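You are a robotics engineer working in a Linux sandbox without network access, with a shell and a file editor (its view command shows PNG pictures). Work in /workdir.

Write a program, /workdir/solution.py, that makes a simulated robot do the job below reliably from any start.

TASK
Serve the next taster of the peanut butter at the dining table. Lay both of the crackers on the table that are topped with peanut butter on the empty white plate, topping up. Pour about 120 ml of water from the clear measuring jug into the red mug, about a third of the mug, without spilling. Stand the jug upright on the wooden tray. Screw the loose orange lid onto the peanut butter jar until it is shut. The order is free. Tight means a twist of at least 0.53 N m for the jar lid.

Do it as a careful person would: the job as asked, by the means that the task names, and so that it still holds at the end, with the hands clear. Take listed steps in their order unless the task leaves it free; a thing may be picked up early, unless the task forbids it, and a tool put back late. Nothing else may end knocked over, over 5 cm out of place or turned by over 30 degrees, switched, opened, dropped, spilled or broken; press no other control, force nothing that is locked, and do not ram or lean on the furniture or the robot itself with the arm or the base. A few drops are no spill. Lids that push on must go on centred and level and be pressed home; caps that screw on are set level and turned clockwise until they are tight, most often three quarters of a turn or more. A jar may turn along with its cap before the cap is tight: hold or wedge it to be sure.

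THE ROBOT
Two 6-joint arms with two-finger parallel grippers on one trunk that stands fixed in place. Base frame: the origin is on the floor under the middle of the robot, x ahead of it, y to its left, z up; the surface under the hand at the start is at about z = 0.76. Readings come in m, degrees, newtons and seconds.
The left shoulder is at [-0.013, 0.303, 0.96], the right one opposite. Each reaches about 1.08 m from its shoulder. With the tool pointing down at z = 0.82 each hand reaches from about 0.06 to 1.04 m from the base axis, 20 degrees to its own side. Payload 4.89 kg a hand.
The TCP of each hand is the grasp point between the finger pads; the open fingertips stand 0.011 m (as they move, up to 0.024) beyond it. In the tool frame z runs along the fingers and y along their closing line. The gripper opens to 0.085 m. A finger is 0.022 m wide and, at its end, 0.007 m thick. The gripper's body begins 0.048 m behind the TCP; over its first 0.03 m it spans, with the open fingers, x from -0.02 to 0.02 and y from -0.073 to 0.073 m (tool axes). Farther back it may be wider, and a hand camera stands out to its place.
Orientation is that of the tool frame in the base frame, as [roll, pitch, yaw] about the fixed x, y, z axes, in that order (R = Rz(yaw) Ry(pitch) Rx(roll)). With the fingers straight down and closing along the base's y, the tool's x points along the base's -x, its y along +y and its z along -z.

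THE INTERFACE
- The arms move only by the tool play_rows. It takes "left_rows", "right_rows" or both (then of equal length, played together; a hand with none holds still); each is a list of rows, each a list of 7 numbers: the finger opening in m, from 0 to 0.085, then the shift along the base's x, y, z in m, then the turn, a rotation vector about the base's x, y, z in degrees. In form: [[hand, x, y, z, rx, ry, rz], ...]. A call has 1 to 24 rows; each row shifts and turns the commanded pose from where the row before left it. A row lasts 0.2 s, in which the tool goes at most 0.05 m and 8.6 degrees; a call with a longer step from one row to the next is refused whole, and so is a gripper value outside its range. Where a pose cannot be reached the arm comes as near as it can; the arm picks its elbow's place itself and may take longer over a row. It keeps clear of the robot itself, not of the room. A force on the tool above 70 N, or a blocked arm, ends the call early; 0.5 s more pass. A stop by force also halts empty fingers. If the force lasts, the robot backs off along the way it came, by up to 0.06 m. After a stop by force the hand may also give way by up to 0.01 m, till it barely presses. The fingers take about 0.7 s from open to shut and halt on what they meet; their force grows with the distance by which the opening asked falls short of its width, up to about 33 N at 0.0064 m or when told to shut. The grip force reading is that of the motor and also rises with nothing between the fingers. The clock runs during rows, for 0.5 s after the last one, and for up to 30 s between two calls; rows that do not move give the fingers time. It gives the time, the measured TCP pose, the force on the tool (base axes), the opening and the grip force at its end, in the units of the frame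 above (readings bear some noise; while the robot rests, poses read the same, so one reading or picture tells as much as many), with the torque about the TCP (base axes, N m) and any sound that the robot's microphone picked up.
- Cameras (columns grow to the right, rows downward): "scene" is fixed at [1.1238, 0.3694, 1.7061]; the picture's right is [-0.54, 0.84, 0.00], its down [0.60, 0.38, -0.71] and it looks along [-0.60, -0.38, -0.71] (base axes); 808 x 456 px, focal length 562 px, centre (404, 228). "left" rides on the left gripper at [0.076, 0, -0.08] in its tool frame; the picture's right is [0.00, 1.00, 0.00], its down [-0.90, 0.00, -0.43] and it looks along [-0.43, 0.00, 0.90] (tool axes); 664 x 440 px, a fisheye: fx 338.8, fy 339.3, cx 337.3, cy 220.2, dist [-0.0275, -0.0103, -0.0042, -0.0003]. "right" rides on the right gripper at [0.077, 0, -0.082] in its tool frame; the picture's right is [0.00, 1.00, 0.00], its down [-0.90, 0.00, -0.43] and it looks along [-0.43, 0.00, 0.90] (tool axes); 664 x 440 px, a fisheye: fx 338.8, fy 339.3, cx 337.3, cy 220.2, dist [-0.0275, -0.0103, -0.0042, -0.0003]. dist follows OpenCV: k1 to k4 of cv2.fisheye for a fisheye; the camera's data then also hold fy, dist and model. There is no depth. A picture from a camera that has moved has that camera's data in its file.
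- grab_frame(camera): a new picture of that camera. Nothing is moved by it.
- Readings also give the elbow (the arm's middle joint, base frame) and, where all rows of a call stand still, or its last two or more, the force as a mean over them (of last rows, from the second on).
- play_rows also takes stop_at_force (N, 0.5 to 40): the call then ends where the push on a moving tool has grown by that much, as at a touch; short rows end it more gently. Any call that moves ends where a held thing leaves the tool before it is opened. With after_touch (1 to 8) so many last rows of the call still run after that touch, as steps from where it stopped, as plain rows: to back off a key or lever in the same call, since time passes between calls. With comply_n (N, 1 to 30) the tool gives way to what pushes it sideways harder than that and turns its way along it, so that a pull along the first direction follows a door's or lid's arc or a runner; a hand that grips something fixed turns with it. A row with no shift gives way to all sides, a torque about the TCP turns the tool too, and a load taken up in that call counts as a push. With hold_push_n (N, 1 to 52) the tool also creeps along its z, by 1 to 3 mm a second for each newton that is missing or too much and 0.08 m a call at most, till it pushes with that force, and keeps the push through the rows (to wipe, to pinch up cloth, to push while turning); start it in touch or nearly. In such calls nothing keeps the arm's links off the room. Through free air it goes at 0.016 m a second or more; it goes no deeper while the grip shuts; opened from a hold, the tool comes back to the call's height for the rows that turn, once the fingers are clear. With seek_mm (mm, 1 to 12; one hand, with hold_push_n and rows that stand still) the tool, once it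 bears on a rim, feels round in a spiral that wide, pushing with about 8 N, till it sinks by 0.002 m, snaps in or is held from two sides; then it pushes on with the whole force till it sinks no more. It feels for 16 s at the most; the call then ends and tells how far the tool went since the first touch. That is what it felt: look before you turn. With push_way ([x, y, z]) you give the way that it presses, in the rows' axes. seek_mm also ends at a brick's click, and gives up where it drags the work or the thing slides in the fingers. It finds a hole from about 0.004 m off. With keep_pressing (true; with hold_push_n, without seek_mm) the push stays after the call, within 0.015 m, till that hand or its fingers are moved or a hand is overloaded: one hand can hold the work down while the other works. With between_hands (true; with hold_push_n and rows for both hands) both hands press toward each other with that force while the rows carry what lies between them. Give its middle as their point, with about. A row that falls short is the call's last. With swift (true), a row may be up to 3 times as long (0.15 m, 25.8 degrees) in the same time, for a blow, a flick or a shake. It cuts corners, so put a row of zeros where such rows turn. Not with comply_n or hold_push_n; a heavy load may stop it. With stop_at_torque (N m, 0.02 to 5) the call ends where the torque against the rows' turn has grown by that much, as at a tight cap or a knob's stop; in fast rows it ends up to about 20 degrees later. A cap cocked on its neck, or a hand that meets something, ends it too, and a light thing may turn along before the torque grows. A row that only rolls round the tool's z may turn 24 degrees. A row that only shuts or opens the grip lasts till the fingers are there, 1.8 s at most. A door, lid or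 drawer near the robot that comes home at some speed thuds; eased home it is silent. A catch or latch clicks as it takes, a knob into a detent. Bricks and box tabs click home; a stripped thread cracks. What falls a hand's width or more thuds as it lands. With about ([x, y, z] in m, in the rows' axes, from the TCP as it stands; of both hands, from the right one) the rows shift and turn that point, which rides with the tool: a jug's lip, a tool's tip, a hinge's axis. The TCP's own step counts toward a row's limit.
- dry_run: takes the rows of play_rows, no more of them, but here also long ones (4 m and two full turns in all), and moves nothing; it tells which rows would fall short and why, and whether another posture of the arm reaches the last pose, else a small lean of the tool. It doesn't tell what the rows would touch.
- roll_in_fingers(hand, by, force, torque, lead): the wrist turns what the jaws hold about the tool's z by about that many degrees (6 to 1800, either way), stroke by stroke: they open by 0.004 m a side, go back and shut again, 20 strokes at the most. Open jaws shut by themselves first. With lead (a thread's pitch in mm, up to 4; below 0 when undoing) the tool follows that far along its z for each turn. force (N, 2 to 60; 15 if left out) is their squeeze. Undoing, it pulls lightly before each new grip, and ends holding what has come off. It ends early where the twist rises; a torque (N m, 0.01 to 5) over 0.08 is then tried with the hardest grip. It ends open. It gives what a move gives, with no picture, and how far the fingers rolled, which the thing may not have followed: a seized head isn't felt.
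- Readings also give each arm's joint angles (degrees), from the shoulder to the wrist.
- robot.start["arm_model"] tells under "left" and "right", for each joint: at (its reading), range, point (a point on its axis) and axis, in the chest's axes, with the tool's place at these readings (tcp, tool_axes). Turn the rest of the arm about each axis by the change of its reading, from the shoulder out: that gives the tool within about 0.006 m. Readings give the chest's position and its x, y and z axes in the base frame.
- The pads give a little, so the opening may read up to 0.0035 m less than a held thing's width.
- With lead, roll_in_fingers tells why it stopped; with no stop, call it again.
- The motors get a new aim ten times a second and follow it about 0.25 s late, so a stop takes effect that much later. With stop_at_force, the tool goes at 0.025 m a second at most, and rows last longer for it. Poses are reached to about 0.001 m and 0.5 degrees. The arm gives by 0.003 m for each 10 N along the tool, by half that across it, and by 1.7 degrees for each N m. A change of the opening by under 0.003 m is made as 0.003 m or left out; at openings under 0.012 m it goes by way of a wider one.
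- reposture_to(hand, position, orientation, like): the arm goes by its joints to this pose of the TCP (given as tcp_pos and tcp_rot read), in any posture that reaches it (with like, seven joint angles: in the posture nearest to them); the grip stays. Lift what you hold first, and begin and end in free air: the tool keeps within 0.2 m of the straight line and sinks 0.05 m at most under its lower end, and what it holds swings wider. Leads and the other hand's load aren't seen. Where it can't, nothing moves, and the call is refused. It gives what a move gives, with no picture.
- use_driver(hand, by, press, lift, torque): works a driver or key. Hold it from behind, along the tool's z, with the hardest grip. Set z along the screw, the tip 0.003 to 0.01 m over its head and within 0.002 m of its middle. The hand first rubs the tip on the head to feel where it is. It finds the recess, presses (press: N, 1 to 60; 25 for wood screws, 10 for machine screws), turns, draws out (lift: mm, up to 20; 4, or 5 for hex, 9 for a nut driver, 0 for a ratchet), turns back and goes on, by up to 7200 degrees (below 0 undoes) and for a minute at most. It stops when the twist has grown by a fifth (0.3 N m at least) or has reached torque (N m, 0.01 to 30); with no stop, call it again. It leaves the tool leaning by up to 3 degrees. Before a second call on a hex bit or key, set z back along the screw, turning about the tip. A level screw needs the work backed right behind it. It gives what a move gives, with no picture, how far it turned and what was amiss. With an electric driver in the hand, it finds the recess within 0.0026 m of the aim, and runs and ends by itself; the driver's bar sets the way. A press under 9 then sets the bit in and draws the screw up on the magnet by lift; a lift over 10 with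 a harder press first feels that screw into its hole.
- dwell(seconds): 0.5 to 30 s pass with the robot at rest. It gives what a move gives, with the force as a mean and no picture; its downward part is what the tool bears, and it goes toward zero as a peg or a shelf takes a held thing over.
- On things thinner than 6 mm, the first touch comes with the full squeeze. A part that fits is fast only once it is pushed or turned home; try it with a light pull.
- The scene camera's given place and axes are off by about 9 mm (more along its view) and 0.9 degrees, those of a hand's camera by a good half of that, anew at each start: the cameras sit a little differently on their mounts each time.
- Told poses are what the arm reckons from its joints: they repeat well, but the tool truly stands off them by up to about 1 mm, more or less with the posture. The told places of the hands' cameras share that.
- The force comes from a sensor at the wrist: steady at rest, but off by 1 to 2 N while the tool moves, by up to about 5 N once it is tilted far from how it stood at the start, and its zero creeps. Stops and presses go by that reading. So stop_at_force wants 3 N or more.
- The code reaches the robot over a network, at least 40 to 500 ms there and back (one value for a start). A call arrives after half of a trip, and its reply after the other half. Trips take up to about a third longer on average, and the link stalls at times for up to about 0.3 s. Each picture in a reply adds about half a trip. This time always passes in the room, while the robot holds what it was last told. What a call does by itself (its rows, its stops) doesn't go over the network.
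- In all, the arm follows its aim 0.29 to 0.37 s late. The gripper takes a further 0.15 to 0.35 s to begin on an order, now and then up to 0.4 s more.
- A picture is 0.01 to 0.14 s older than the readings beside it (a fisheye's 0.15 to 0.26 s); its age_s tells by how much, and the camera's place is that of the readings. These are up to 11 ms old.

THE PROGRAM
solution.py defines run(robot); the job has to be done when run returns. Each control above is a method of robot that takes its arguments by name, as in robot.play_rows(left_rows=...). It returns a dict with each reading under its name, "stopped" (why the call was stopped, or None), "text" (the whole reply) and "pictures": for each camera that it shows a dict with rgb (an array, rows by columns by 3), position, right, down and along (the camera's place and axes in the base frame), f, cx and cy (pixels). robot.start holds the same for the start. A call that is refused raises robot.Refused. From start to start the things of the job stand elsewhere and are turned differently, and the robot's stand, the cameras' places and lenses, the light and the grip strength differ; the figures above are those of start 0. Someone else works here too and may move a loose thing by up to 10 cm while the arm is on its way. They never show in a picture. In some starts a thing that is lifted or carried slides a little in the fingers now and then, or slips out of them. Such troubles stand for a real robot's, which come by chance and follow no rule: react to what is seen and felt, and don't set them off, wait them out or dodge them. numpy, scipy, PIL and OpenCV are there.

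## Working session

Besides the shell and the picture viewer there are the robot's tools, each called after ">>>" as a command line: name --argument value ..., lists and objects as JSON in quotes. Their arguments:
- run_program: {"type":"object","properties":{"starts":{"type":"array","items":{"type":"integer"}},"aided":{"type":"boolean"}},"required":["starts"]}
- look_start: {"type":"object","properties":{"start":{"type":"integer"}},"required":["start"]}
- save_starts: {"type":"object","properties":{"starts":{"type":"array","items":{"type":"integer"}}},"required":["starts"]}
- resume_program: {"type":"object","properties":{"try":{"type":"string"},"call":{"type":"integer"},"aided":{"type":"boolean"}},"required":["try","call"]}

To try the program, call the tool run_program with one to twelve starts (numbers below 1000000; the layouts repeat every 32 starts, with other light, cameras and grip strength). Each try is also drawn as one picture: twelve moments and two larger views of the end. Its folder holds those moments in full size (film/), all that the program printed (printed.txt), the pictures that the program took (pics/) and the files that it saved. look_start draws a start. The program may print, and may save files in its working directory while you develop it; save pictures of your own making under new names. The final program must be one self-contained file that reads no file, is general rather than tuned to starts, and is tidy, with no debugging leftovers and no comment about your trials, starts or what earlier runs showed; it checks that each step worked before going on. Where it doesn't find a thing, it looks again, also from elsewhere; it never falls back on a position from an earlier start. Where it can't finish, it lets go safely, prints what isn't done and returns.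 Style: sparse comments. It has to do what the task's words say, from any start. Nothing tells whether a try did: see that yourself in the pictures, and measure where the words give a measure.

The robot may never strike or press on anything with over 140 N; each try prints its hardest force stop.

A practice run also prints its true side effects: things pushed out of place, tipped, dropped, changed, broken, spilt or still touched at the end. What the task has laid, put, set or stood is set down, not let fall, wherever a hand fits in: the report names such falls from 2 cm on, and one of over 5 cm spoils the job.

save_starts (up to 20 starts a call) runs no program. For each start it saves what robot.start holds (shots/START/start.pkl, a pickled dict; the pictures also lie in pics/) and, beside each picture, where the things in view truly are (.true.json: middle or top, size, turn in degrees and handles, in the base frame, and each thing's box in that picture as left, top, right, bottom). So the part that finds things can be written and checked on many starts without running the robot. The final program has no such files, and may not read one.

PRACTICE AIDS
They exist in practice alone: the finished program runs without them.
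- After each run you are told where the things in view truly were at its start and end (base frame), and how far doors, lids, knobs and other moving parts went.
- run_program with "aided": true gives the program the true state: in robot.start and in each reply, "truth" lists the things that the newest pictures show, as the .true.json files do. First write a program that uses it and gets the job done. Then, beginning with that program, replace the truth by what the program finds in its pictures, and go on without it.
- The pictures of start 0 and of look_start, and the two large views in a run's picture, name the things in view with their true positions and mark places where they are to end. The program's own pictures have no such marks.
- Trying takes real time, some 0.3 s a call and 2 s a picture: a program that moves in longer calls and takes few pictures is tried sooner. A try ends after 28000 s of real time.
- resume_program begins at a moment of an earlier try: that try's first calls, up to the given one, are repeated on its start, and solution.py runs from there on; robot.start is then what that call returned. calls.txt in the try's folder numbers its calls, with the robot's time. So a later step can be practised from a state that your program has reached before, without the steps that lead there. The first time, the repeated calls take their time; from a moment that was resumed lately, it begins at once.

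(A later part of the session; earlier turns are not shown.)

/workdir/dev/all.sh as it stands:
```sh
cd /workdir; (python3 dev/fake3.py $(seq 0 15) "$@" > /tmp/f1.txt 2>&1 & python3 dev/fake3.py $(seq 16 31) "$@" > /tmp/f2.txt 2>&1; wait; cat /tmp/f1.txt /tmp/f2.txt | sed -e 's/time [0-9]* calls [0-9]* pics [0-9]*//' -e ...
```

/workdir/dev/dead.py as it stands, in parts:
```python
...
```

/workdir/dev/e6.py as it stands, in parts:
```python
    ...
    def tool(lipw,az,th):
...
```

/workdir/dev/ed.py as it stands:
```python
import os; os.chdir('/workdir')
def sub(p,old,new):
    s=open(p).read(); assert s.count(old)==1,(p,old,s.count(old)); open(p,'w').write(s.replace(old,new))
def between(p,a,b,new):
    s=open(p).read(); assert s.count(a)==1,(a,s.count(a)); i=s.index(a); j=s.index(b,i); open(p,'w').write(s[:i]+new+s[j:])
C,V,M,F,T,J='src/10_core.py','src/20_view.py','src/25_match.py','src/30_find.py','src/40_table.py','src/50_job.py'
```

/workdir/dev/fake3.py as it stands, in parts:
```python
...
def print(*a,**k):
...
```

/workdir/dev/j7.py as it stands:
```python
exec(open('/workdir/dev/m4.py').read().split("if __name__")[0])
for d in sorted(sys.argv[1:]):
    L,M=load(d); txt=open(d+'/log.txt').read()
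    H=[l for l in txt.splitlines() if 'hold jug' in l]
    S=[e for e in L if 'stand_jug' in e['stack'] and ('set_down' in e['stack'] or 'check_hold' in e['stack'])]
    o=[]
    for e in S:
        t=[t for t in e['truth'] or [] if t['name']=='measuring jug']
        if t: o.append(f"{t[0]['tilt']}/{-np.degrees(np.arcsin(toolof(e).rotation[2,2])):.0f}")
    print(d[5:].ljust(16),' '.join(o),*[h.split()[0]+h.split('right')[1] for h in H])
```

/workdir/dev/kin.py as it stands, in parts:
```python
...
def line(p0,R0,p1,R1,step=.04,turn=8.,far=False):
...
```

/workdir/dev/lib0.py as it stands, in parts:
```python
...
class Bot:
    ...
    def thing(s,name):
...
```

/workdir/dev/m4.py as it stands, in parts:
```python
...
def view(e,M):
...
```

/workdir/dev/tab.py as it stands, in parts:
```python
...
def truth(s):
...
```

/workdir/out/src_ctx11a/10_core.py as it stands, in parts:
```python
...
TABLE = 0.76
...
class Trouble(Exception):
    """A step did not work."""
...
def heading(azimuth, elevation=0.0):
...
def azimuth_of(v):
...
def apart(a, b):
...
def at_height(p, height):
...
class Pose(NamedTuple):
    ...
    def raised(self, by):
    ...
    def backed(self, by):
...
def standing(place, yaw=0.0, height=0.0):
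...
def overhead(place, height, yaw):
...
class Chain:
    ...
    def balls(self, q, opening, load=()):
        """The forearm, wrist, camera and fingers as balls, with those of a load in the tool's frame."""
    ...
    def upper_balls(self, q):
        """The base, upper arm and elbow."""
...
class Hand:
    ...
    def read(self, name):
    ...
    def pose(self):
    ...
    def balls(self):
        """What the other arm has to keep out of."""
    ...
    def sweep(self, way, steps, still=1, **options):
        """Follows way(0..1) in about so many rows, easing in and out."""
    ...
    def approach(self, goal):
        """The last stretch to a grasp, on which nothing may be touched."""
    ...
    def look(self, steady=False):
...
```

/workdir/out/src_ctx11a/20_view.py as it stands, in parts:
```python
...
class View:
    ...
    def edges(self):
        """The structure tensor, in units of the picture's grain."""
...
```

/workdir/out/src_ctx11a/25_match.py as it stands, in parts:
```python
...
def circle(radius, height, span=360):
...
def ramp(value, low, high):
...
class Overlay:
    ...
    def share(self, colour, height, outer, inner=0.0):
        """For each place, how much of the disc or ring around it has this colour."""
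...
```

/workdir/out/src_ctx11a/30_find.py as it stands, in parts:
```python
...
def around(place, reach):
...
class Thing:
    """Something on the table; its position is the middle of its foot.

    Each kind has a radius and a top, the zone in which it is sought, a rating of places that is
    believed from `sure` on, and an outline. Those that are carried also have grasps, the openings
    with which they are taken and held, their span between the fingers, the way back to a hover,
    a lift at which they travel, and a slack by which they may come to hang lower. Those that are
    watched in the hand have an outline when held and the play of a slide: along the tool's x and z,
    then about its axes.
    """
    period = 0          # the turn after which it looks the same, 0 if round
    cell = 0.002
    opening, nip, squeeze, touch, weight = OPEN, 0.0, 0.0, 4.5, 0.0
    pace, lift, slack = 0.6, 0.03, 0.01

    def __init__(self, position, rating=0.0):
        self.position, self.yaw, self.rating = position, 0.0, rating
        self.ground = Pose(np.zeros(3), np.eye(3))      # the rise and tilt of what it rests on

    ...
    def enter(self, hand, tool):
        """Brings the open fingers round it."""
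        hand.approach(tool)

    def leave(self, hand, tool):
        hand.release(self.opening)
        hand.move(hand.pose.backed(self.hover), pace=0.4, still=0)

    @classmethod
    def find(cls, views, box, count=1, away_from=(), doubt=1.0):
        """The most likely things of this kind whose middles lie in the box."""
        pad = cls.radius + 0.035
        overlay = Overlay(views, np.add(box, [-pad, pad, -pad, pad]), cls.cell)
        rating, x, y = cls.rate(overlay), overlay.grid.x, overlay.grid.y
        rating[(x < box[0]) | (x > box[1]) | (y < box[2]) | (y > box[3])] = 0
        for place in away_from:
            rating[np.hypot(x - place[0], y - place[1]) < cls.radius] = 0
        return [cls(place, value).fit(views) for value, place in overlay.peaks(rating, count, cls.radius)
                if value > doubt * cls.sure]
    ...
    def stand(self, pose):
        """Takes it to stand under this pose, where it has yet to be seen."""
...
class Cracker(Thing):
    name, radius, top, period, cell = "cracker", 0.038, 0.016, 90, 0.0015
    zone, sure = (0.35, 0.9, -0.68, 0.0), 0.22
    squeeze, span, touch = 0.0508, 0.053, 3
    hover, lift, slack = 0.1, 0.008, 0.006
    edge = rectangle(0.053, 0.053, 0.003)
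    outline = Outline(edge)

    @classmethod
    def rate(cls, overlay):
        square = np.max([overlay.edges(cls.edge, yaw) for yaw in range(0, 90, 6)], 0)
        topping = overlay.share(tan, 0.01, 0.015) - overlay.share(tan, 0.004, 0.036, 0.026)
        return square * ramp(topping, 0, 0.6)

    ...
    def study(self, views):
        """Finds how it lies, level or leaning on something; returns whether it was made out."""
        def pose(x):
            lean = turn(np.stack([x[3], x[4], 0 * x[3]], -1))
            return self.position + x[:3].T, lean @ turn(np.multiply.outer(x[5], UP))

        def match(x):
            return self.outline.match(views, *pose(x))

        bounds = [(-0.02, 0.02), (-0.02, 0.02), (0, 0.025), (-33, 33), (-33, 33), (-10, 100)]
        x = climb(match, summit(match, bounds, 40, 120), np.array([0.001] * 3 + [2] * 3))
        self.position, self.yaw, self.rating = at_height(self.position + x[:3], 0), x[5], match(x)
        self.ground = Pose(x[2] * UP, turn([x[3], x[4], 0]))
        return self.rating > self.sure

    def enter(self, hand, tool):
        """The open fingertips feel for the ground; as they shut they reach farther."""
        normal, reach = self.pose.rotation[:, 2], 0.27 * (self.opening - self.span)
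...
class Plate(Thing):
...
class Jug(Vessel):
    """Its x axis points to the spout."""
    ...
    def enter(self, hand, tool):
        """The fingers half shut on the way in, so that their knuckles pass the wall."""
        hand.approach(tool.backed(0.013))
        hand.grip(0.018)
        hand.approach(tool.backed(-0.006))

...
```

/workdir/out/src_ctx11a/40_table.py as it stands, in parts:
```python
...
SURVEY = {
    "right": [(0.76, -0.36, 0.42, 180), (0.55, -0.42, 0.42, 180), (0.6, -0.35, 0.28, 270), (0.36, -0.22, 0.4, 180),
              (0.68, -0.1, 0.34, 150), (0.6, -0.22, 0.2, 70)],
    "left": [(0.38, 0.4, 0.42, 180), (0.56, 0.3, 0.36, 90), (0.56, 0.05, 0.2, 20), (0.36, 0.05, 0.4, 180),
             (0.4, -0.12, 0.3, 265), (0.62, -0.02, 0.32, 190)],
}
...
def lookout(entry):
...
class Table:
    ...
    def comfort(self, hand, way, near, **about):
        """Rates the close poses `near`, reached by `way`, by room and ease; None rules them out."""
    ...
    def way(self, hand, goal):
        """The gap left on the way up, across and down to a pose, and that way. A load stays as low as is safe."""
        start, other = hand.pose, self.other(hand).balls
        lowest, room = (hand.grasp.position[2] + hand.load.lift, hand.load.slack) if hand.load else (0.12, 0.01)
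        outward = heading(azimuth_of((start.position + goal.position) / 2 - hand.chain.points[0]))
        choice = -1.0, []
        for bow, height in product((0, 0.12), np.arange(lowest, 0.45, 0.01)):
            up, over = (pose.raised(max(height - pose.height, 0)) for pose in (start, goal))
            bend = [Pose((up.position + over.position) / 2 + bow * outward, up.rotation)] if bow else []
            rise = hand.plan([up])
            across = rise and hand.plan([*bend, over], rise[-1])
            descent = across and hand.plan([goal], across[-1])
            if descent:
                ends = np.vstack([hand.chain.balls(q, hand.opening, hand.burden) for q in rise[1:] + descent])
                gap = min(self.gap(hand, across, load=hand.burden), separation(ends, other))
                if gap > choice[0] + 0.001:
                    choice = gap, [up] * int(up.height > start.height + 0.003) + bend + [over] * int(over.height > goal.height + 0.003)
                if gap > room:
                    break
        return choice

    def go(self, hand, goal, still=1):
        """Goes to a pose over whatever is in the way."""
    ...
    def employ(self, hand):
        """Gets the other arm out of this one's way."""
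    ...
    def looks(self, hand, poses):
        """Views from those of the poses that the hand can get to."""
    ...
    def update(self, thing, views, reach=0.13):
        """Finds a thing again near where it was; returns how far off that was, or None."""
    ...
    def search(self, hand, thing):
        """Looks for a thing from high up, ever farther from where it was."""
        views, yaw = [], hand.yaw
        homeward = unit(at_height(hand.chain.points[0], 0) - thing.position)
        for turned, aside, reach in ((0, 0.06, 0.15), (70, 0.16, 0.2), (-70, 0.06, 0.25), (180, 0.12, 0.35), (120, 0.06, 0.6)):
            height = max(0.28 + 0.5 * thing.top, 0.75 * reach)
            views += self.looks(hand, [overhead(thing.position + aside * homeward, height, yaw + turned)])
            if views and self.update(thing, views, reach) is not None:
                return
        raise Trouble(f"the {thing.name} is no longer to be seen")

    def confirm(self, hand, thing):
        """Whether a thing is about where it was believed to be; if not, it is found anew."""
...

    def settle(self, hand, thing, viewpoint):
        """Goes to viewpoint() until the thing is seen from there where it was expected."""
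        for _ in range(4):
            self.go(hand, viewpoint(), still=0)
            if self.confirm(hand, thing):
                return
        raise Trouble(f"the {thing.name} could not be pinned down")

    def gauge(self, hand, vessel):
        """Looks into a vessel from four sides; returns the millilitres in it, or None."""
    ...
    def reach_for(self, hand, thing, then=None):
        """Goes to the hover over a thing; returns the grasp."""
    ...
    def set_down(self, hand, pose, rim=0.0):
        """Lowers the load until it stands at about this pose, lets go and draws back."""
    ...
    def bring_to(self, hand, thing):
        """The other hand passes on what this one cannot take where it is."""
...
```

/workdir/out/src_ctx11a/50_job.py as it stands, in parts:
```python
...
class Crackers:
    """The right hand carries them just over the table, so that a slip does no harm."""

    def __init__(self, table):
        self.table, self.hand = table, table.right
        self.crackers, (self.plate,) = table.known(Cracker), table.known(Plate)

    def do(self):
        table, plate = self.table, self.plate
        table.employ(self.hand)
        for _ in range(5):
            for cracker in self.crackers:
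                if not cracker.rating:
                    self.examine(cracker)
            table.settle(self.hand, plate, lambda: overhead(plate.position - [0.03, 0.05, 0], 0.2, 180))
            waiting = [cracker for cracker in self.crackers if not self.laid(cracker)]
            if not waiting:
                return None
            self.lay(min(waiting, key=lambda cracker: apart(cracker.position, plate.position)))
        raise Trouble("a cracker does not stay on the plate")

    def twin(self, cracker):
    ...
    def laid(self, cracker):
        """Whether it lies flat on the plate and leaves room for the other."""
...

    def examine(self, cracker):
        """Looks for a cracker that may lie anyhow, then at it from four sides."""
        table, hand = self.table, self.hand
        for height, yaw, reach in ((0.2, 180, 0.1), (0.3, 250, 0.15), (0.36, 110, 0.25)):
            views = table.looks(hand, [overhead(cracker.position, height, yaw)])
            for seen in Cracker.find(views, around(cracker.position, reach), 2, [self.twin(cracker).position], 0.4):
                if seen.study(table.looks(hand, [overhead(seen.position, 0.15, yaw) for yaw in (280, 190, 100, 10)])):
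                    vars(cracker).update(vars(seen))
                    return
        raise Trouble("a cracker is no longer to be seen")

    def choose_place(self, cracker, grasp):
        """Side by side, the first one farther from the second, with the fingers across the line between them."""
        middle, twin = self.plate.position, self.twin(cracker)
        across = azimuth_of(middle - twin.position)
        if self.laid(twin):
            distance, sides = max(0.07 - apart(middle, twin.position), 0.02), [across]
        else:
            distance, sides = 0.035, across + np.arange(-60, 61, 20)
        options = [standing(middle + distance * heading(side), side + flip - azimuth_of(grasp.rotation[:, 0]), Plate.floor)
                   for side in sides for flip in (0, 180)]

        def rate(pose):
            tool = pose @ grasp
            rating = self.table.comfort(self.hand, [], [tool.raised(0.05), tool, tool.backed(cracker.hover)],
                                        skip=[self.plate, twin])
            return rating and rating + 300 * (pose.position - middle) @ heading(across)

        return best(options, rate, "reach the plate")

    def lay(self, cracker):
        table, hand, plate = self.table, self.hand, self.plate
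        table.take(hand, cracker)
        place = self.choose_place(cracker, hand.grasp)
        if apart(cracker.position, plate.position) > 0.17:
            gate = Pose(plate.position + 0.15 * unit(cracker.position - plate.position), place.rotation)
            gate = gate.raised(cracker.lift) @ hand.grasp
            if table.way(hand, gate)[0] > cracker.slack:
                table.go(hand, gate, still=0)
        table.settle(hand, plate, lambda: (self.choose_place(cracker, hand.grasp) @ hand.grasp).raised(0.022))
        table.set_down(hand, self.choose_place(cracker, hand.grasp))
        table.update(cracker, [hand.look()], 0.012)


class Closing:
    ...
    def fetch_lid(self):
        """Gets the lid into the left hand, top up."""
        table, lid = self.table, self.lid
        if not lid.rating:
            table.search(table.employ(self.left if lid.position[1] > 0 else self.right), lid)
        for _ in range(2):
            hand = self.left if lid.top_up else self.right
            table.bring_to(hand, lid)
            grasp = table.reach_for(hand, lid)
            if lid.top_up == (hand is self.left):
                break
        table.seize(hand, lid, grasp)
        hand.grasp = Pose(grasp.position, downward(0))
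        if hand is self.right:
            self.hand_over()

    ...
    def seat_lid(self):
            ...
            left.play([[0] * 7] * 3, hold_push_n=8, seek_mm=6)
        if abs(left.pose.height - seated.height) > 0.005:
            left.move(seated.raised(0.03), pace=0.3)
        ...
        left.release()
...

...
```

```bash
cd /workdir && cat > /tmp/e.py <<'EOF'
exec(open('dev/ed.py').read())
# crackers
sub(F,'''    hover, lift, slack = 0.1, 0.008, 0.006
''','''    hover, slack = 0.1, 0.006
''')
sub(F,'''        return self.rating > self.sure

    def enter(self, hand, tool):
        """The open''','''        return self.rating > 0.37

    def enter(self, hand, tool):
        """The open''')
sub(J,'''    """The right hand carries them just over the table, so that a slip does no harm."""''',
'''    """The right hand carries them low, yet so that the fingers miss the sticky topping of one that slips out."""''')
between(J,'''        table, plate = self.table, self.plate
        table.employ(self.hand)''','''            waiting = [''','''        table, hand, plate = self.table, self.hand, self.plate
        table.employ(hand)
        for _ in range(5):
            table.settle(hand, plate, lambda: overhead(plate.position - [0.03, 0.05, 0], 0.2, 180))
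            views = [hand.look(steady=True)]
            for cracker in self.crackers:
                if not cracker.rating or (self.laid(cracker) and table.update(cracker, views, 0.02) is None):
                    self.examine(cracker)
''')
between(J,'''        place = self.choose_place(cracker, hand.grasp)
        if apart''','''        table.set_down(hand, self.choose_place(cracker, hand.grasp))''','''        table.go(hand, (self.choose_place(cracker, hand.grasp) @ hand.grasp).raised(cracker.lift - Plate.floor), still=0)
        table.update(plate, [hand.look()])
''')
# settle
between(T,'''    def settle(self, hand, thing, viewpoint):''','''        raise Trouble(f"the {thing.name} could not be pinned down")''','''    def settle(self, hand, thing, viewpoint):
        """Goes to viewpoint() until the thing is seen where it was expected, from there or from elsewhere."""
        for _ in range(4):
            expected = thing.position
            self.go(hand, viewpoint(), still=0)
            self.confirm(hand, thing)
            if apart(thing.position, expected) < 0.012:
                return
''')
# lid
sub(J,'''        if abs(left.pose.height - seated.height) > 0.005:''','''        if not -0.009 < left.pose.height - seated.height < 0.005:''')
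# jug
sub(F,'''        hand.approach(tool.backed(0.013))
''','''        tool = Pose(tool.position - 0.0015 * heading(self.yaw), tool.rotation)
        hand.approach(tool.backed(0.013))
''')
EOF
python3 /tmp/e.py; grep -n "\.lift\|confirm(" src/*.py | cut -c1-170; python3 dev/l11.py 035 | cut -c1-160; python3 dev/mv3.py 035 | cut -c1-160; python3 dev/low.py 035 | cut -c1-140
```

```text
src/40_table.py:74:        lowest, room = (hand.grasp.position[2] + hand.load.lift, hand.load.slack) if hand.load else (0.12, 0.01)
src/40_table.py:173:    def confirm(self, hand, thing):
src/40_table.py:185:            self.confirm(hand, thing)
src/40_table.py:260:        hand.move((pose @ hand.grasp).raised(hand.pose.height - tool.height + thing.lift), pace=0.2)
src/40_table.py:266:                hand.feel(thing.lift, 4)
src/40_table.py:303:            goal = (Pose(at_height(place, 0), pose.rotation) @ hand.grasp).raised(thing.lift)
src/50_job.py:164:            if table.confirm(eye, mug):
src/50_job.py:324:        table.go(hand, (self.choose_place(cracker, hand.grasp) @ hand.grasp).raised(cracker.lift - Plate.floor), still=0)
src/50_job.py:529:        table.confirm(hand, jar)Traceback (most recent call last):
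  File "/workdir/dev/l11.py", line 3, in <module>
    L,M=load(d)
        ~~~~^^^
  File "<string>", line 4, in load
FileNotFoundError: [Errno 2] No such file or directory: '035/log.pkl'
Traceback (most recent call last):
  File "/workdir/dev/mv3.py", line 3, in <module>
    L,M=load(d); last={}
        ~~~~^^^
  File "<string>", line 4, in load
FileNotFoundError: [Errno 2] No such file or directory: '035/log.pkl'
Traceback (most recent call last):
  File "/workdir/dev/low.py", line 3, in <module>
    D=pickle.load(open(d+'/log.pkl','rb')); L=D['log']; ch={h:Chain(D['model'][h],np.array(L[0]['state']['chest position'])) for h in('left','right')}
                  ~~~~^^^^^^^^^^^^^^^^^^^
FileNotFoundError: [Errno 2] No such file or directory: '035/log.pkl'
```

```bash
cd /workdir && python3 dev/l11.py runs/035_* | cut -c1-150; python3 dev/mv3.py runs/035_* | cut -c1-150; python3 dev/low.py runs/035_* | cut -c1-130;  python3 dev/j7.py runs/035_* | cut -c1-130
```

```text
035_start10005   yaw 60 h 19.3 lid off [-1.  -0.3] F [ 0.4 -0.1  0.5] grip 11.3 card [0. 0.] [0. 0.] [0. 0.]
035_start1004    yaw 60 h 19.3 lid off [-0.3  1.9] F [-0.1 -0.3 -0.2] grip 17.8 card [0. 0.] [0. 0.] [0. 0.]
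035_start11030   yaw 60 h 19.6 lid off [-2.1  1.1] F [ 0.1 -0.2  0.1] grip 14.3 card [0. 0.] [0. 0.] [0. 0.]
035_start12024   yaw 90 h 18.9 lid off [-0.3  0.4] F [ 0.3 -0.1 -0.9] grip 23.0 card [0. 0.] [0. 0.] [0. 0.]
035_start2029    yaw 30 h 19.7 lid off [-1.3 -0.7] F [0.  0.  0.6] grip 15.3 card [0. 0.] [0. 0.] [0. 0.]
035_start3022    yaw 120 h 19.2 lid off [0.6 0.1] F [-0.1 -0.3  0.1] grip 17.0 card [0. 0.] [1. 0.] [0. 0.]
035_start4015    yaw 120 h 18.6 lid off [ 1.7 -0.2] F [-0.2  0.2  0.4] grip 15.3 card [0. 0.] [0. 0.] [0. 0.]
035_start5008    yaw 30 h 19.7 lid off [1.2 0.1] F [0.3 0.  0.2] grip 6.9 card [0. 0.] [0. 1.] [0. 0.]
035_start6001    yaw 60 h 19.9 lid off [0.4 0.6] F [0.2 0.  0.5] grip 11.1 card [0. 0.] [0. 0.] [0. 0.]
035_start7026    yaw 60 h 18.9 lid off [-0.5 -0.4] F [-0.3 -0.4  0.1] grip 17.5 card [0. 0.] [1. 0.] [0. 0.]
035_start8019    yaw 90 h 20.0 lid off [ 0.3 -0.5] F [-0.4  0.1  0.2] grip 10.8 card [0. 0.] [2. 0.] [0. 0.]
035_start9012    yaw 60 h 20.1 lid off [-0.2 -1.4] F [ 0.3 -0.2 -0.2] grip 13.6 card [0. 0.] [0. 0.] [0. 0.]
035_start8019 tasting card 244 -> 268 ['do', 'hold_jar', 'look'] [0.002 0.    0.   ]
035_start10005 | r:hold_jar 28@207#0 | r:let_go 28@279#0
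035_start1004 | r:hold_jar 28@219#0 | r:let_go 28@293#0
035_start11030 | r:hold_jar 28@197#0 | r:let_go 28@268#0
035_start12024 | r:hold_jar 29@213#0 | r:let_go 29@281#0
035_start2029 | r:hold_jar 30@204#0 | r:let_go 30@284#0
035_start3022 | r:hold_jar 29@218#0 | r:let_go 28@301#0
035_start4015 | r:hold_jar 29@204#0 | r:let_go 29@284#0
035_start5008 | r:hold_jar 30@206#0 | r:let_go 29@286#0
035_start6001 | r:hold_jar 29@202#0 | r:let_go 29@276#0
035_start7026 | r:hold_jar 29@201#0 | r:let_go 29@269#0
035_start8019 | r:hold_jar 28@270#0 | r:let_go 28@403#0
035_start9012 | r:hold_jar 29@196#0 | r:let_go 30@274#0
035_start10005   0/20 1/20 1/20 0/20 0/20 0/20
035_start1004    0/20 0/20 1/20 0/20 0/20 0/20
035_start11030   3/17 3/17 3/17 0/17 0/17 0/17 87 [-1.  -0.  -1.6] [-0.5 -3.3  1.3]
035_start12024   1/23 1/22 1/22 0/22 0/22 0/22 103 [1.3 0.  6.8] [-2.5  2.2  0.8]
035_start2029    0/20 0/20 0/20 0/20 0/20 0/20
035_start3022    3/20 3/20 3/20 0/20 0/20 0/20
035_start4015    0/20 0/20 0/20 0/20 0/20 0/20
035_start5008    1/20 1/20 1/20 0/20 0/20 0/20
035_start6001    0/20 0/20 1/20 0/20 0/20 0/20
035_start7026    0/20 0/20 0/20 0/20 0/20 0/20
035_start8019    6/20 3/17 3/17 1/16 0/16 0/16 134 [ -1.4  -0.  -12.1] [ 5.1  0.2 -1.9] 197 [-3.5 -0.  -5.4] [ 1.9 -6.6  0.2]
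035_start9012    2/19 2/19 1/19 0/19 0/19 0/19 86 [-1.9  0.  -0.3] [ 2.7 -4.4  2.2] 90 [-0.6  0.   3.7] [-0.2  3.2 -1.1]
```

```bash
cd /workdir && cat > /tmp/e.py <<'EOF'
exec(open('dev/ed.py').read())
sub(F,'''        return self.rating > 0.37

''','''
''')
sub(F,'''"""Finds how it lies, level or leaning on something; returns whether it was made out."""''','''"""Finds how it lies, level or leaning on something."""''')
between(J,'''    def examine(self, cracker):''','''    def choose_place(''','''    def examine(self, cracker):
        """Looks for a cracker that may lie anyhow, and from four sides at all that is like it."""
        table, hand = self.table, self.hand
        place, cracker.rating = cracker.position, 0.0
        for height, yaw, reach in ((0.2, 180, 0.1), (0.3, 250, 0.15), (0.36, 110, 0.25)):
            views = table.looks(hand, [overhead(place, height, yaw)])
            for seen in Cracker.find(views, around(place, reach), 2, [self.twin(cracker).position], 0.4):
                seen.study(table.looks(hand, [overhead(seen.position, 0.15, yaw) for yaw in (280, 190, 100, 10)]))
                if seen.rating > max(cracker.rating, 0.27):
                    vars(cracker).update(vars(seen))
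                if cracker.rating > 0.4:
                    return
        if not cracker.rating:
            raise Trouble("a cracker is no longer to be seen")

''')
sub(F,'''    believed from `sure` on, and an outline. Those that are carried also have grasps, the openings
    with which they are taken and held, their span between the fingers, the way back to a hover,
    a lift at which they travel, and a slack by which they may come to hang lower. Those that are
    watched in the hand have an outline when held and the play of a slide: along the tool's x and z,
    then about its axes.
''','''    believed from `sure` on, and an outline. Those that are carried also have grasps, the openings
    with which they are approached, lifted (nip) and held (squeeze), their span between the fingers,
    the way back to a hover, a lift and pace at which they travel, a slack by which they may come to
    hang lower, and the touch at which they stand. Those with a weight are felt in the hand; those
    that are watched there have an outline when held and the play of a slide: along the tool's x and
    z, then about its axes.
''')
EOF
python3 /tmp/e.py; sed -n '/def study/,/def enter/p' src/30_find.py | tail -8; bash dev/all.sh | tail -5
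```

```text
            return self.outline.match(views, *pose(x))

        bounds = [(-0.02, 0.02), (-0.02, 0.02), (0, 0.025), (-33, 33), (-33, 33), (-10, 100)]
        x = climb(match, summit(match, bounds, 40, 120), np.array([0.001] * 3 + [2] * 3))
        self.position, self.yaw, self.rating = at_height(self.position + x[:3], 0), x[5], match(x)
        self.ground = Pose(x[2] * UP, turn([x[3], x[4], 0]))

    def enter(self, hand, tool):

0:0.015/0.095 1:0.016/0.031 2:0.015/0.032 3:0.016/0.067 4:0.015/0.005 5:0.015/0.096 6:0.008/0.095 7:0.013/0.082 8:0.006/0.095 9:0.006/0.022 10:0.016/0.095 11:0.016/0.095 12:0.005/0.095 13:0.002/0.031 14:0.015/0.067 15:0.015/0.095 16:0.015/0.049 17:0.016/0.096 18:0.015/0.044 19:0.009/0.039 20:0.015/0.095 21:0.015/0.044 22:0.016/0.067 23:0.015/0.095 24:0.016/0.006 25:0.015/0.067 26:0.016/0.095 27:0.015/0.096 28:0.016/0.095 29:0.016/0.095 30:0.015/0.095 31:0.015/0.096 
```

```bash
cd /workdir && SEED=100 bash dev/all.sh -s -m > /dev/null; python3 dev/dead.py; awk 'length>120' src/*.py | wc -l; awk 'length>125 {print FILENAME": "FNR": "length}' src/*.py
```

```text
> 12     | > block right search looks go move | there is no way to take the lid with the left hand | Not done:
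14
src/40_table.py: 87: 135
src/40_table.py: 166: 127
```

```bash
cd /workdir && SEED=100 python3 dev/fake3.py 12 -s -m | cut -c1-150 | uniq -c | head; SEED=100 python3 dev/fake3.py 12 -s -m -v > /tmp/v.txt; grep -n -A14 "> slip" /tmp/v.txt | cut -c1-150 | head -40; python3 - <<'EOF'
import sys; sys.path.insert(0,'dev')
from tab import truth
for t in truth(12):
    if t['name'] in('topped cracker','peanut butter jar','snack plate','mug','measuring jug','wooden tray'): print(t['name'],t['centre'])
EOF
```

```text
      1 moved cracker [ 0.551 -0.511  0.76 ]
      1 > block right bring_jar haul set_down
      1 Trouble: blocked
      1 > slip lid left hold_jar go move
      1 Trouble: the lid slipped out of the left hand
      1 > block right search looks go move
      1 Trouble: blocked
      9 Trouble: there is no way to take the lid with the left hand
      1 Not done: screwing the lid on (there is no way to take the lid with the left hand)
      1 > 12 time 535 calls 258 pics 69 cpu 22 jar 0.0 0 Ar-90 >-120 E-r150 w165 >121 pour 165 124 gap 0.005 shift_jug arms 0.095 right ['pour', 'meter', 'tip
132:> slip lid left hold_jar go move
133-Trouble: the lid slipped out of the left hand
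134-left [ 0.419 -0.031  1.014] [ 25.   3. 118. 137.  59.  29.] ['withdraw', 'release', 'grip']
135-left [0.419 0.003 1.063] [ 21.  -4. 116. 126.  58.  25.] ['withdraw', 'move', 'sweep']
136-left [0.419 0.003 1.073] [ 21.  -4. 115. 124.  58.  25.] ['withdraw', 'move', 'sweep']
137-left [0.42 0.42 1.22] [-22. -20.  95.  75.  90. -22.] ['rest', 'go', 'move', 'sweep']
138-right [ 0.486 -0.227  0.969] [-16.  44.  95.  20.  45. -21.] ['withdraw', 'move', 'sweep']
139-right [ 0.486 -0.227  0.979] [-16.  43.  95.  19.  45. -21.] ['withdraw', 'move', 'sweep']
140-right [ 0.486 -0.227  0.979] [-9. 21. 96. 62. 59. 20.] ['move', 'sweep']
141-> block right search looks go move
142-Trouble: blocked
143-right [ 0.504 -0.245  0.994] [-10.  22.  91.  59.  61.  19.] ['withdraw', 'move', 'sweep']
144-right [ 0.504 -0.245  1.004] [-10.  22.  90.  57.  61.  19.] ['withdraw', 'move', 'sweep']
145-right [ 0.378 -0.085  1.049] [ 30.  -5. 109. 104.  90.  75.] ['looks', 'go', 'move', 'sweep']
146-right [ 0.62 -0.42  1.2 ] [-14.   8.  73.  81.  90. -14.] ['rest', 'go', 'move', 'sweep']
topped cracker [0.703, -0.466, 0.762]
snack plate [0.67, -0.08, 0.77]
topped cracker [0.523, -0.423, 0.762]
measuring jug [0.489, -0.12, 0.832]
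mug [0.435, 0.068, 0.807]
wooden tray [0.418, 0.39, 0.791]
peanut butter jar [0.746, -0.337, 0.808]
```

```bash
cd /workdir && (cat dev/fake3.py; echo "print('>',[(o.kind.name,o.pose.position[:2].round(3)) for o in F.O],F.up)") > /tmp/fk.py && SEED=100 python3 /tmp/fk.py 12 -s -m | tail -1
```

```text
> [('cracker', array([ 0.679, -0.046])), ('cracker', array([ 0.661, -0.114])), ('jar', array([ 0.746, -0.337])), ('plate', array([ 0.67, -0.08])), ('red mug', array([0.443, 0.051])), ('jug', array([0.402, 0.374])), ('tray', array([0.418, 0.39 ])), ('lid', array([ 0.433, -0.074])), ('cruet stand', array([ 0.679, -0.709]))] False
```

```bash
cd /workdir && cat > /tmp/e.py <<'EOF'
exec(open('dev/ed.py').read())
sub(J,'''            table.bring_to(hand, lid)
            grasp = table.reach_for(hand, lid)
''','''            try:
                table.bring_to(hand, lid)
                grasp = table.reach_for(hand, lid)
            except OutOfReach:
                self.bench = None       # the jar may stand in the way
                raise
''')
sub(T,'''                    choice = gap, [up] * int(up.height > start.height + 0.003) + bend + [over] * int(over.height > goal.height + 0.003)
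''','''                    rises, sinks = int(up.height > start.height + 0.003), int(over.height > goal.height + 0.003)
                    choice = gap, [up] * rises + bend + [over] * sinks
''')
sub(T,'''        for turned, aside, reach in ((0, 0.06, 0.15), (70, 0.16, 0.2), (-70, 0.06, 0.25), (180, 0.12, 0.35), (120, 0.06, 0.6)):
''','''        for turned, aside, reach in ((0, 0.06, 0.15), (70, 0.16, 0.2), (-70, 0.06, 0.25), (180, 0.12, 0.35),
                                     (120, 0.06, 0.6)):
''')
EOF
python3 /tmp/e.py; SEED=100 python3 dev/fake3.py 12 -s -m | cut -c1-150 | uniq -c | tail -4; awk 'length>120 {print FILENAME": "FNR": "$0}' src/*.py; python3 -m pyflakes --version 2>/dev/null; python3 - <<'EOF'
import re,glob
s=''.join(open(f).read() for f in sorted(glob.glob('src/*.py')))
for n in set(re.findall(r'def (\w+)',s))|set(re.findall(r'^(\w+) =',s,re.M))|set(re.findall(r'self\.(\w+)',s)):
    if len(re.findall(r'\b'+n+r'\b',s))<2: print('unused',n)
EOF
```

```text
      1 > block right search looks go move
      1 Trouble: blocked
      1 Trouble: there is no way to take the lid with the left hand
      1 > 12 time 717 calls 343 pics 74 cpu 24 jar 0.0 0 Ar-90 >-120 E-r150 w165 >121 pour 165 124 gap 0.005 shift_jug arms 0.067 right ['hold_jar']
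src/10_core.py: 228:         middles = [at_height(base, 0.1), at_height(base, 0.2), *np.linspace(shoulder, elbow, 5), (3 * elbow + wrist) / 4]
src/10_core.py: 269:         return np.vstack([self.chain.balls(self.joints, self.opening, self.burden), self.chain.upper_balls(self.joints)])
src/20_view.py: 98:         usable = (cv2.blur(pale.astype(np.float32), (61, 61)) > 0.55) & ndimage.binary_erosion(seen, iterations=half + 6)
src/30_find.py: 250:         discs = [(x, 0, 0.135) for x in (-0.045, 0.045)] + [(x, y, 0.058) for x in (-0.13, 0.13) for y in (-0.085, 0.085)]
src/30_find.py: 251:         return [(*(self.position + self.pose.rotation @ [x, y, 0])[:2], radius, TABLE + self.top) for x, y, radius in discs]
src/30_find.py: 291:             at_mouth = line + (view.position - line) * (TABLE + self.top - line[..., 2:]) / (view.position - line)[..., 2:]
src/30_find.py: 310:         colour = ramp(overlay.share(red, 0.07, 0.06, 0.036), 0.01, 0.05) * ramp(overlay.share(tan, 0.08, 0.022), 0.5, 0.3)
src/40_table.py: 129:         views = self.looks(hand, [lookout(np.add(entry, [shift, shift, 0, 500 * shift])) for entry in SURVEY[hand.side]])
src/50_job.py: 42:         here = self.table.comfort(self.hand, [], [hover.raised(0.05), hover, tool], opening=Jug.opening, skip=[self.jug])
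src/50_job.py: 227:         hand.sweep(way, max(abs(tilt - now) / 3, np.linalg.norm(twist) / 1.5, np.linalg.norm(off.position) / 0.003) + 0.1)
src/50_job.py: 314:         options = [standing(middle + distance * heading(side), side + flip - azimuth_of(grasp.rotation[:, 0]), Plate.floor)
src/50_job.py: 328:         table.go(hand, (self.choose_place(cracker, hand.grasp) @ hand.grasp).raised(cracker.lift - Plate.floor), still=0)
unused __call__
unused __matmul__
```

```bash
cd /workdir && cat > /tmp/e.py <<'EOF'
exec(open('dev/ed.py').read())
sub(C,'''        middles = [at_height(base, 0.1), at_height(base, 0.2), *np.linspace(shoulder, elbow, 5), (3 * elbow + wrist) / 4]
        return np.array([(*middle, 0.085) for middle in middles])''','''        column = [at_height(base, 0.1), at_height(base, 0.2)]
        middles = [*column, *np.linspace(shoulder, elbow, 5), (3 * elbow + wrist) / 4]
        return np.array([(*middle, 0.085) for middle in middles])''')
sub(C,'''        return np.vstack([self.chain.balls(self.joints, self.opening, self.burden), self.chain.upper_balls(self.joints)])''',
'''        chain, q = self.chain, self.joints
        return np.vstack([chain.balls(q, self.opening, self.burden), chain.upper_balls(q)])''')
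sub(V,'''        usable = (cv2.blur(pale.astype(np.float32), (61, 61)) > 0.55) & ndimage.binary_erosion(seen, iterations=half + 6)
''','''        usable = cv2.blur(pale.astype(np.float32), (61, 61)) > 0.55
        usable &= ndimage.binary_erosion(seen, iterations=half + 6)
''')
between(F,'''        discs = [(x, 0, 0.135)''','''    @classmethod
    def rate(cls, overlay):
        sides''','''        discs = [*product((-0.045, 0.045), [0], [0.135]), *product((-0.13, 0.13), (-0.085, 0.085), [0.058])]
        return [(*(self.position + self.pose.rotation @ [x, y, 0])[:2], r, TABLE + self.top) for x, y, r in discs]

''')
sub(F,'''            at_mouth = line + (view.position - line) * (TABLE + self.top - line[..., 2:]) / (view.position - line)[..., 2:]
''','''            sight = view.position - line
            at_mouth = line + sight * (TABLE + self.top - line[..., 2:]) / sight[..., 2:]
''')
sub(F,'''        colour = ramp(overlay.share(red, 0.07, 0.06, 0.036), 0.01, 0.05) * ramp(overlay.share(tan, 0.08, 0.022), 0.5, 0.3)
        return overlay.edges(circle(0.0375, 0.0935)) * colour''','''        outside = ramp(overlay.share(red, 0.07, 0.06, 0.036), 0.01, 0.05)
        inside = ramp(overlay.share(tan, 0.08, 0.022), 0.5, 0.3)
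        return overlay.edges(circle(0.0375, 0.0935)) * outside * inside''')
sub(T,'''        views = self.looks(hand, [lookout(np.add(entry, [shift, shift, 0, 500 * shift])) for entry in SURVEY[hand.side]])
''','''        views = self.looks(hand, map(lookout, np.add(SURVEY[hand.side], [shift, shift, 0, 500 * shift])))
''')
sub(J,'''        here = self.table.comfort(self.hand, [], [hover.raised(0.05), hover, tool], opening=Jug.opening, skip=[self.jug])
''','''        near = [hover.raised(0.05), hover, tool]
        here = self.table.comfort(self.hand, [], near, opening=Jug.opening, skip=[self.jug])
''')
sub(J,'''        hand.sweep(way, max(abs(tilt - now) / 3, np.linalg.norm(twist) / 1.5, np.linalg.norm(off.position) / 0.003) + 0.1)
''','''        steps = max(abs(tilt - now) / 3, np.linalg.norm(twist) / 1.5, np.linalg.norm(off.position) / 0.003)
        hand.sweep(way, steps + 0.1)
''')
sub(J,'''        options = [standing(middle + distance * heading(side), side + flip - azimuth_of(grasp.rotation[:, 0]), Plate.floor)
''','''        held = azimuth_of(grasp.rotation[:, 0])
        options = [standing(middle + distance * heading(side), side + flip - held, Plate.floor)
''')
sub(J,'''        table.go(hand, (self.choose_place(cracker, hand.grasp) @ hand.grasp).raised(cracker.lift - Plate.floor), still=0)
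''','''        tool = self.choose_place(cracker, hand.grasp) @ hand.grasp
        table.go(hand, tool.raised(cracker.lift - Plate.floor), still=0)
''')
EOF
python3 /tmp/e.py; awk 'length>120' src/*.py | wc -l; python3 dev/fake3.py 3 14 | cut -c1-170; ./build.sh dev
```

```text
0
> 3 time 550 calls 262 pics 66 cpu 13 jar 0.0 0 E+r172 w120 >149 pour 90 124 gap 0.016 lay arms 0.067 right ['pour', 'meter', 'tip']
> 14 time 529 calls 255 pics 65 cpu 12 jar 0.0 0 E+r-179 w105 >134 pour 75 124 gap 0.015 take_jug arms 0.067 right ['pour', 'meter', 'tip']
2039 solution.py
```

>>> run_program --starts '[3022,12024,8019,22]' --aided true

```text
start 3022: the program ran to its end; ended at 781 s after 407 calls; force stops 0; side effects: none; picture: runs/036_start3022/film.png
truly, at the start (base frame, m): topped cracker middle [0.648, -0.373, 0.762], turned -130.0 degrees; snack plate middle [0.77, 0.07, 0.77], turned 180.0 degrees; topped cracker middle [0.658, -0.293, 0.762], turned 1.0 degrees; measuring jug middle [0.447, -0.183, 0.832], turned -89.0 degrees; mug middle [0.405, 0.191, 0.807], turned -95.0 degrees; wooden tray middle [0.491, 0.477, 0.791], turned -112.0 degrees; peanut butter jar middle [0.823, -0.307, 0.808], turned -61.0 degrees; mini pumpkin middle [0.54, -0.578, 0.957], turned -160.0 degrees; silk flower bunch middle [0.524, -0.705, 1.049], turned 180.0 degrees; frozen button middle [0.593, -0.524, 0.837], slid to -0.0 (shut 0.0, open 0.002); browning dial middle [0.52, -0.507, 0.809], turned to 100.0 degrees (shut 0.0, open 250.0); peanut butter dollop middle [0.657, -0.293, 0.768]; pine cone middle [0.779, -0.559, 0.943], turned -160.0 degrees; peanut butter dollop middle [0.647, -0.374, 0.769]; reheat button middle [0.593, -0.524, 0.813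], slid to -0.0 (shut 0.0, open 0.002)
truly, at the end (base frame, m): topped cracker middle [0.773, 0.036, 0.768], turned 2.0 degrees; snack plate middle [0.77, 0.07, 0.77], turned 180.0 degrees; topped cracker middle [0.766, 0.105, 0.768], turned 95.0 degrees; measuring jug middle [0.498, 0.481, 0.841], turned -135.0 degrees; mug middle [0.405, 0.191, 0.807], turned -95.0 degrees; wooden tray middle [0.491, 0.477, 0.791], turned -112.0 degrees; peanut butter jar middle [0.824, -0.308, 0.808], turned -66.0 degrees; mini pumpkin middle [0.54, -0.578, 0.957], turned -160.0 degrees; silk flower bunch middle [0.524, -0.705, 1.049], turned 180.0 degrees; pine cone middle [0.779, -0.559, 0.943], turned -160.0 degrees; painted pumpkin middle [0.742, -0.668, 0.983], turned 180.0 degrees; vase middle [0.53, -0.699, 0.976], turned 180.0 degrees; pepper shaker cap middle [0.753, -0.532, 0.864], turned 180.0 degrees; grinder lid middle [0.726, -0.676, 0.91], turned 180.0 degrees; vinegar cruet cap middle [0.755, -0.593, 0.864], turned 180.0 degrees; salt shaker cap middle [0.813, -0.532, 0.864], turned 180.0 degrees
truly, parts that move: frozen button slides from 0 (shut) to 2 (open) mm: -0 at the start, -0 to -0 on the way, -0 at the end; browning dial turns from 0 (shut) to 250 (open) degrees: 100 at the start, 100 to 100 on the way, 100 at the end; reheat button slides from 0 (shut) to 2 (open) mm: -0 at the start, -0 to -0 on the way, -0 at the end; brew button slides from 0 (shut) to 2 (open) mm: -0 at the start, -0 to -0 on the way, -0 at the end; coffee maker lid turns from 0 (shut) to 100 (open) degrees: -0 at the start, -0 to -0 on the way, -0 at the end; toaster lever slides from 0 (shut) to 60 (open) mm: -0 at the start, -0 to -0 on the way, -0 at the end; cancel button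 slides from 0 (shut) to 2 (open) mm: -0 at the start, -0 to -0 on the way, -0 at the end
136 served 119 az 75
272 served lid turned 266
292 Trouble: the cracker slipped out of the right hand
321 Trouble: the cracker slipped out of the right hand

start 12024: the program ran to its end; ended at 874 s after 413 calls; force stops 0; side effects: none; picture: runs/036_start12024/film.png
truly, at the start (base frame, m): topped cracker middle [0.606, -0.484, 0.762], turned 90.0 degrees; snack plate middle [0.62, -0.13, 0.77], turned 180.0 degrees; topped cracker middle [0.495, -0.527, 0.762], turned 127.0 degrees; measuring jug middle [0.299, -0.372, 0.832], turned -43.0 degrees; mug middle [0.367, 0.053, 0.807], turned -177.0 degrees; wooden tray middle [0.304, 0.34, 0.791], turned -93.0 degrees; peanut butter jar middle [0.801, -0.183, 0.808], turned 21.0 degrees; peanut butter dollop middle [0.495, -0.528, 0.768]; jar lid middle [0.598, -0.306, 0.77], turned 180.0 degrees; peanut butter dollop middle [0.606, -0.483, 0.769]; tasting card middle [0.67, -0.368, 0.76], its own corners [[0.766, -0.322, 0.76], [0.597, -0.29, 0.76], [0.574, -0.414, 0.76], [0.743, -0.446, 0.76]], 100% lying open; mini pumpkin middle [0.39, -0.778, 0.957], turned -160.0 degrees; frozen button middle [0.442, -0.724, 0.837], slid to -0.0 (shut 0.0, open 0.002); pine cone middle [0.629, -0.759, 0.943], turned -160.0 degrees; pepper shaker cap middle [0.603, -0.732, 0.864], turned 180.0 degrees
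truly, at the end (base frame, m): topped cracker middle [0.63, -0.098, 0.768], turned 73.0 degrees; snack plate middle [0.62, -0.13, 0.77], turned 180.0 degrees; topped cracker middle [0.607, -0.163, 0.768], turned 161.0 degrees; measuring jug middle [0.302, 0.346, 0.841], turned -108.0 degrees; mug middle [0.367, 0.053, 0.807], turned -177.0 degrees; wooden tray middle [0.304, 0.34, 0.791], turned -93.0 degrees; peanut butter jar middle [0.802, -0.184, 0.808], turned 22.0 degrees; brew button middle [0.82, -0.712, 1.02], slid to -0.0 (shut 0.0, open 0.002); pine cone middle [0.629, -0.759, 0.943], turned -160.0 degrees; tasting card middle [0.67, -0.368, 0.76], its own corners [[0.766, -0.322, 0.76], [0.597, -0.29, 0.76], [0.574, -0.414, 0.76], [0.743, -0.446, 0.76]], 100% lying open
truly, parts that move: frozen button slides from 0 (shut) to 2 (open) mm: -0 at the start, -0 to -0 on the way, -0 at the end; brew button slides from 0 (shut) to 2 (open) mm: -0 at the start, -0 to -0 on the way, -0 at the end; stop button slides from 0 (shut) to 2 (open) mm: -0 at the start, -0 to -0 on the way, -0 at the end; browning dial turns from 0 (shut) to 250 (open) degrees: 100 at the start, 100 to 100 on the way, 100 at the end; reheat button slides from 0 (shut) to 2 (open) mm: -0 at the start, -0 to -0 on the way, -0 at the end; cancel button slides from 0 (shut) to 2 (open) mm: -0 at the start, -0 to -0 on the way, -0 at the end
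139 served 121 az 105
272 served lid turned 267
291 Trouble: the cracker slipped out of the right hand
346 Trouble: the cracker slipped out of the right hand

start 8019: the program ran to its end; ended at 802 s after 374 calls; force stops 0; side effects: none; picture: runs/036_start8019/film.png
truly, at the start (base frame, m): topped cracker middle [0.499, -0.366, 0.762], turned -85.0 degrees; snack plate middle [0.62, -0.08, 0.77], turned -180.0 degrees; topped cracker middle [0.55, -0.447, 0.762], turned 106.0 degrees; measuring jug middle [0.272, -0.19, 0.832], turned 2.0 degrees; mug middle [0.313, 0.018, 0.807], turned 168.0 degrees; wooden tray middle [0.411, 0.424, 0.791], turned 110.0 degrees; peanut butter jar middle [0.782, -0.312, 0.808], turned 10.0 degrees; pine cone middle [0.629, -0.709, 0.943], turned -160.0 degrees; pepper shaker cap middle [0.603, -0.682, 0.864], turned -180.0 degrees; mini pumpkin middle [0.39, -0.728, 0.957], turned -160.0 degrees; peanut butter dollop middle [0.55, -0.448, 0.768]; peanut butter dollop middle [0.499, -0.367, 0.769]; frozen button middle [0.443, -0.674, 0.837], slid to -0.0 (shut 0.0, open 0.002); salt shaker cap middle [0.663, -0.682, 0.864], turned -180.0 degrees; reheat button middle [0.443, -0.674, 0.813], slid to -0.0 (shut 0.0, open 0.002); pepper shaker middle [0.603, -0.682, 0.826], turned 180.0 degrees
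truly, at the end (base frame, m): topped cracker middle [0.626, -0.046, 0.768], turned -100.0 degrees; snack plate middle [0.62, -0.08, 0.77], turned -180.0 degrees; topped cracker middle [0.614, -0.114, 0.768], turned 79.0 degrees; measuring jug middle [0.419, 0.429, 0.841], turned -118.0 degrees; mug middle [0.313, 0.018, 0.807], turned 168.0 degrees; wooden tray middle [0.411, 0.424, 0.791], turned 110.0 degrees; peanut butter jar middle [0.782, -0.311, 0.808], turned 4.0 degrees; brew button middle [0.82, -0.662, 1.02], slid to -0.0 (shut 0.0, open 0.002); pine cone middle [0.629, -0.709, 0.943], turned -160.0 degrees; jar lid middle [0.783, -0.311, 0.85], turned -91.0 degrees; pepper shaker cap middle [0.603, -0.682, 0.864], turned -180.0 degrees; salt shaker cap middle [0.663, -0.682, 0.864], turned -180.0 degrees; coffee maker lid middle [0.842, -0.796, 1.103], turned to -0.0 degrees (shut 0.0, open 100.0)
truly, parts that move: frozen button slides from 0 (shut) to 2 (open) mm: -0 at the start, -0 to -0 on the way, -0 at the end; reheat button slides from 0 (shut) to 2 (open) mm: -0 at the start, -0 to -0 on the way, -0 at the end; brew button slides from 0 (shut) to 2 (open) mm: -0 at the start, -0 to -0 on the way, -0 at the end; stop button slides from 0 (shut) to 2 (open) mm: -0 at the start, -0 to -0 on the way, -0 at the end; strong button slides from 0 (shut) to 2 (open) mm: -0 at the start, -0 to -0 on the way, -0 at the end; coffee maker lid turns from 0 (shut) to 100 (open) degrees: -0 at the start, -0 to -0 on the way, -0 at the end; browning dial turns from 0 (shut) to 250 (open) degrees: 100 at the start, 100 to 100 on the way, 100 at the end; cancel button slides from 0 (shut) to 2 (open) mm: -0 at the start, -0 to -0 on the way, -0 at the end
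137 served 116 az 105
281 served lid turned 269
352 Trouble: the jar slid down in the fingers

start 22: the program ran to its end; ended at 881 s after 449 calls; force stops 0; side effects: none; picture: runs/036_start22/film.png
truly, at the start (base frame, m): topped cracker middle [0.603, -0.487, 0.762], turned -73.0 degrees; snack plate middle [0.62, -0.03, 0.77], turned -180.0 degrees; topped cracker middle [0.494, -0.411, 0.762], turned 169.0 degrees; measuring jug middle [0.357, -0.119, 0.832], turned 56.0 degrees; mug middle [0.312, 0.055, 0.807], turned 179.0 degrees; wooden tray middle [0.385, 0.437, 0.791], turned -177.0 degrees; peanut butter jar middle [0.786, -0.335, 0.808], turned 37.0 degrees; peanut butter dollop middle [0.495, -0.412, 0.768]; jar lid middle [0.599, -0.206, 0.77], turned -180.0 degrees; mini pumpkin middle [0.39, -0.678, 0.957], turned -160.0 degrees; peanut butter dollop middle [0.603, -0.488, 0.769]; pine cone middle [0.629, -0.659, 0.943], turned -160.0 degrees; frozen button middle [0.443, -0.624, 0.837], slid to -0.0 (shut 0.0, open 0.002); tasting card middle [0.67, -0.268, 0.76], its own corners [[0.766, -0.221, 0.76], [0.597, -0.19, 0.76], [0.574, -0.314, 0.76], [0.743, -0.345, 0.76]], 100% lying open; pepper shaker cap middle [0.603, -0.632, 0.864], turned -180.0 degrees
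truly, at the end (base frame, m): topped cracker middle [0.618, -0.065, 0.768], turned -95.0 degrees; snack plate middle [0.62, -0.03, 0.77], turned 180.0 degrees; topped cracker middle [0.621, 0.004, 0.768], turned 178.0 degrees; measuring jug middle [0.381, 0.437, 0.841], turned 32.0 degrees; mug middle [0.312, 0.055, 0.807], turned 179.0 degrees; wooden tray middle [0.385, 0.437, 0.791], turned -177.0 degrees; peanut butter jar middle [0.788, -0.337, 0.808], turned 32.0 degrees; pine cone middle [0.629, -0.659, 0.943], turned -160.0 degrees; jar lid middle [0.788, -0.337, 0.85], turned -145.0 degrees; pepper shaker cap middle [0.603, -0.632, 0.864], turned -180.0 degrees; salt shaker cap middle [0.663, -0.632, 0.864], turned -180.0 degrees; coffee maker lid middle [0.842, -0.746, 1.103], turned to -0.0 degrees (shut 0.0, open 100.0); painted pumpkin middle [0.592, -0.768, 0.983], turned 180.0 degrees; mini pumpkin middle [0.39, -0.678, 0.957], turned -160.0 degrees; vinegar cruet cap middle [0.605, -0.692, 0.864], turned 180.0 degrees; oil cruet cap middle [0.665, -0.692, 0.864], turned 180.0 degrees
truly, parts that move: frozen button slides from 0 (shut) to 2 (open) mm: -0 at the start, -0 to -0 on the way, -0 at the end; brew button slides from 0 (shut) to 2 (open) mm: -0 at the start, -0 to -0 on the way, -0 at the end; coffee maker lid turns from 0 (shut) to 100 (open) degrees: -0 at the start, -0 to -0 on the way, -0 at the end; strong button slides from 0 (shut) to 2 (open) mm: -0 at the start, -0 to -0 on the way, -0 at the end; reheat button slides from 0 (shut) to 2 (open) mm: -0 at the start, -0 to -0 on the way, -0 at the end; browning dial turns from 0 (shut) to 250 (open) degrees: 100 at the start, 100 to 100 on the way, 100 at the end; cancel button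 slides from 0 (shut) to 2 (open) mm: -0 at the start, -0 to -0 on the way, -0 at the end
134 served 115 az 195
279 served lid turned 270
298 Trouble: the cracker slipped out of the right hand
331 Trouble: the cracker slipped out of the right hand
364 Trouble: the cracker slipped out of the right hand
```

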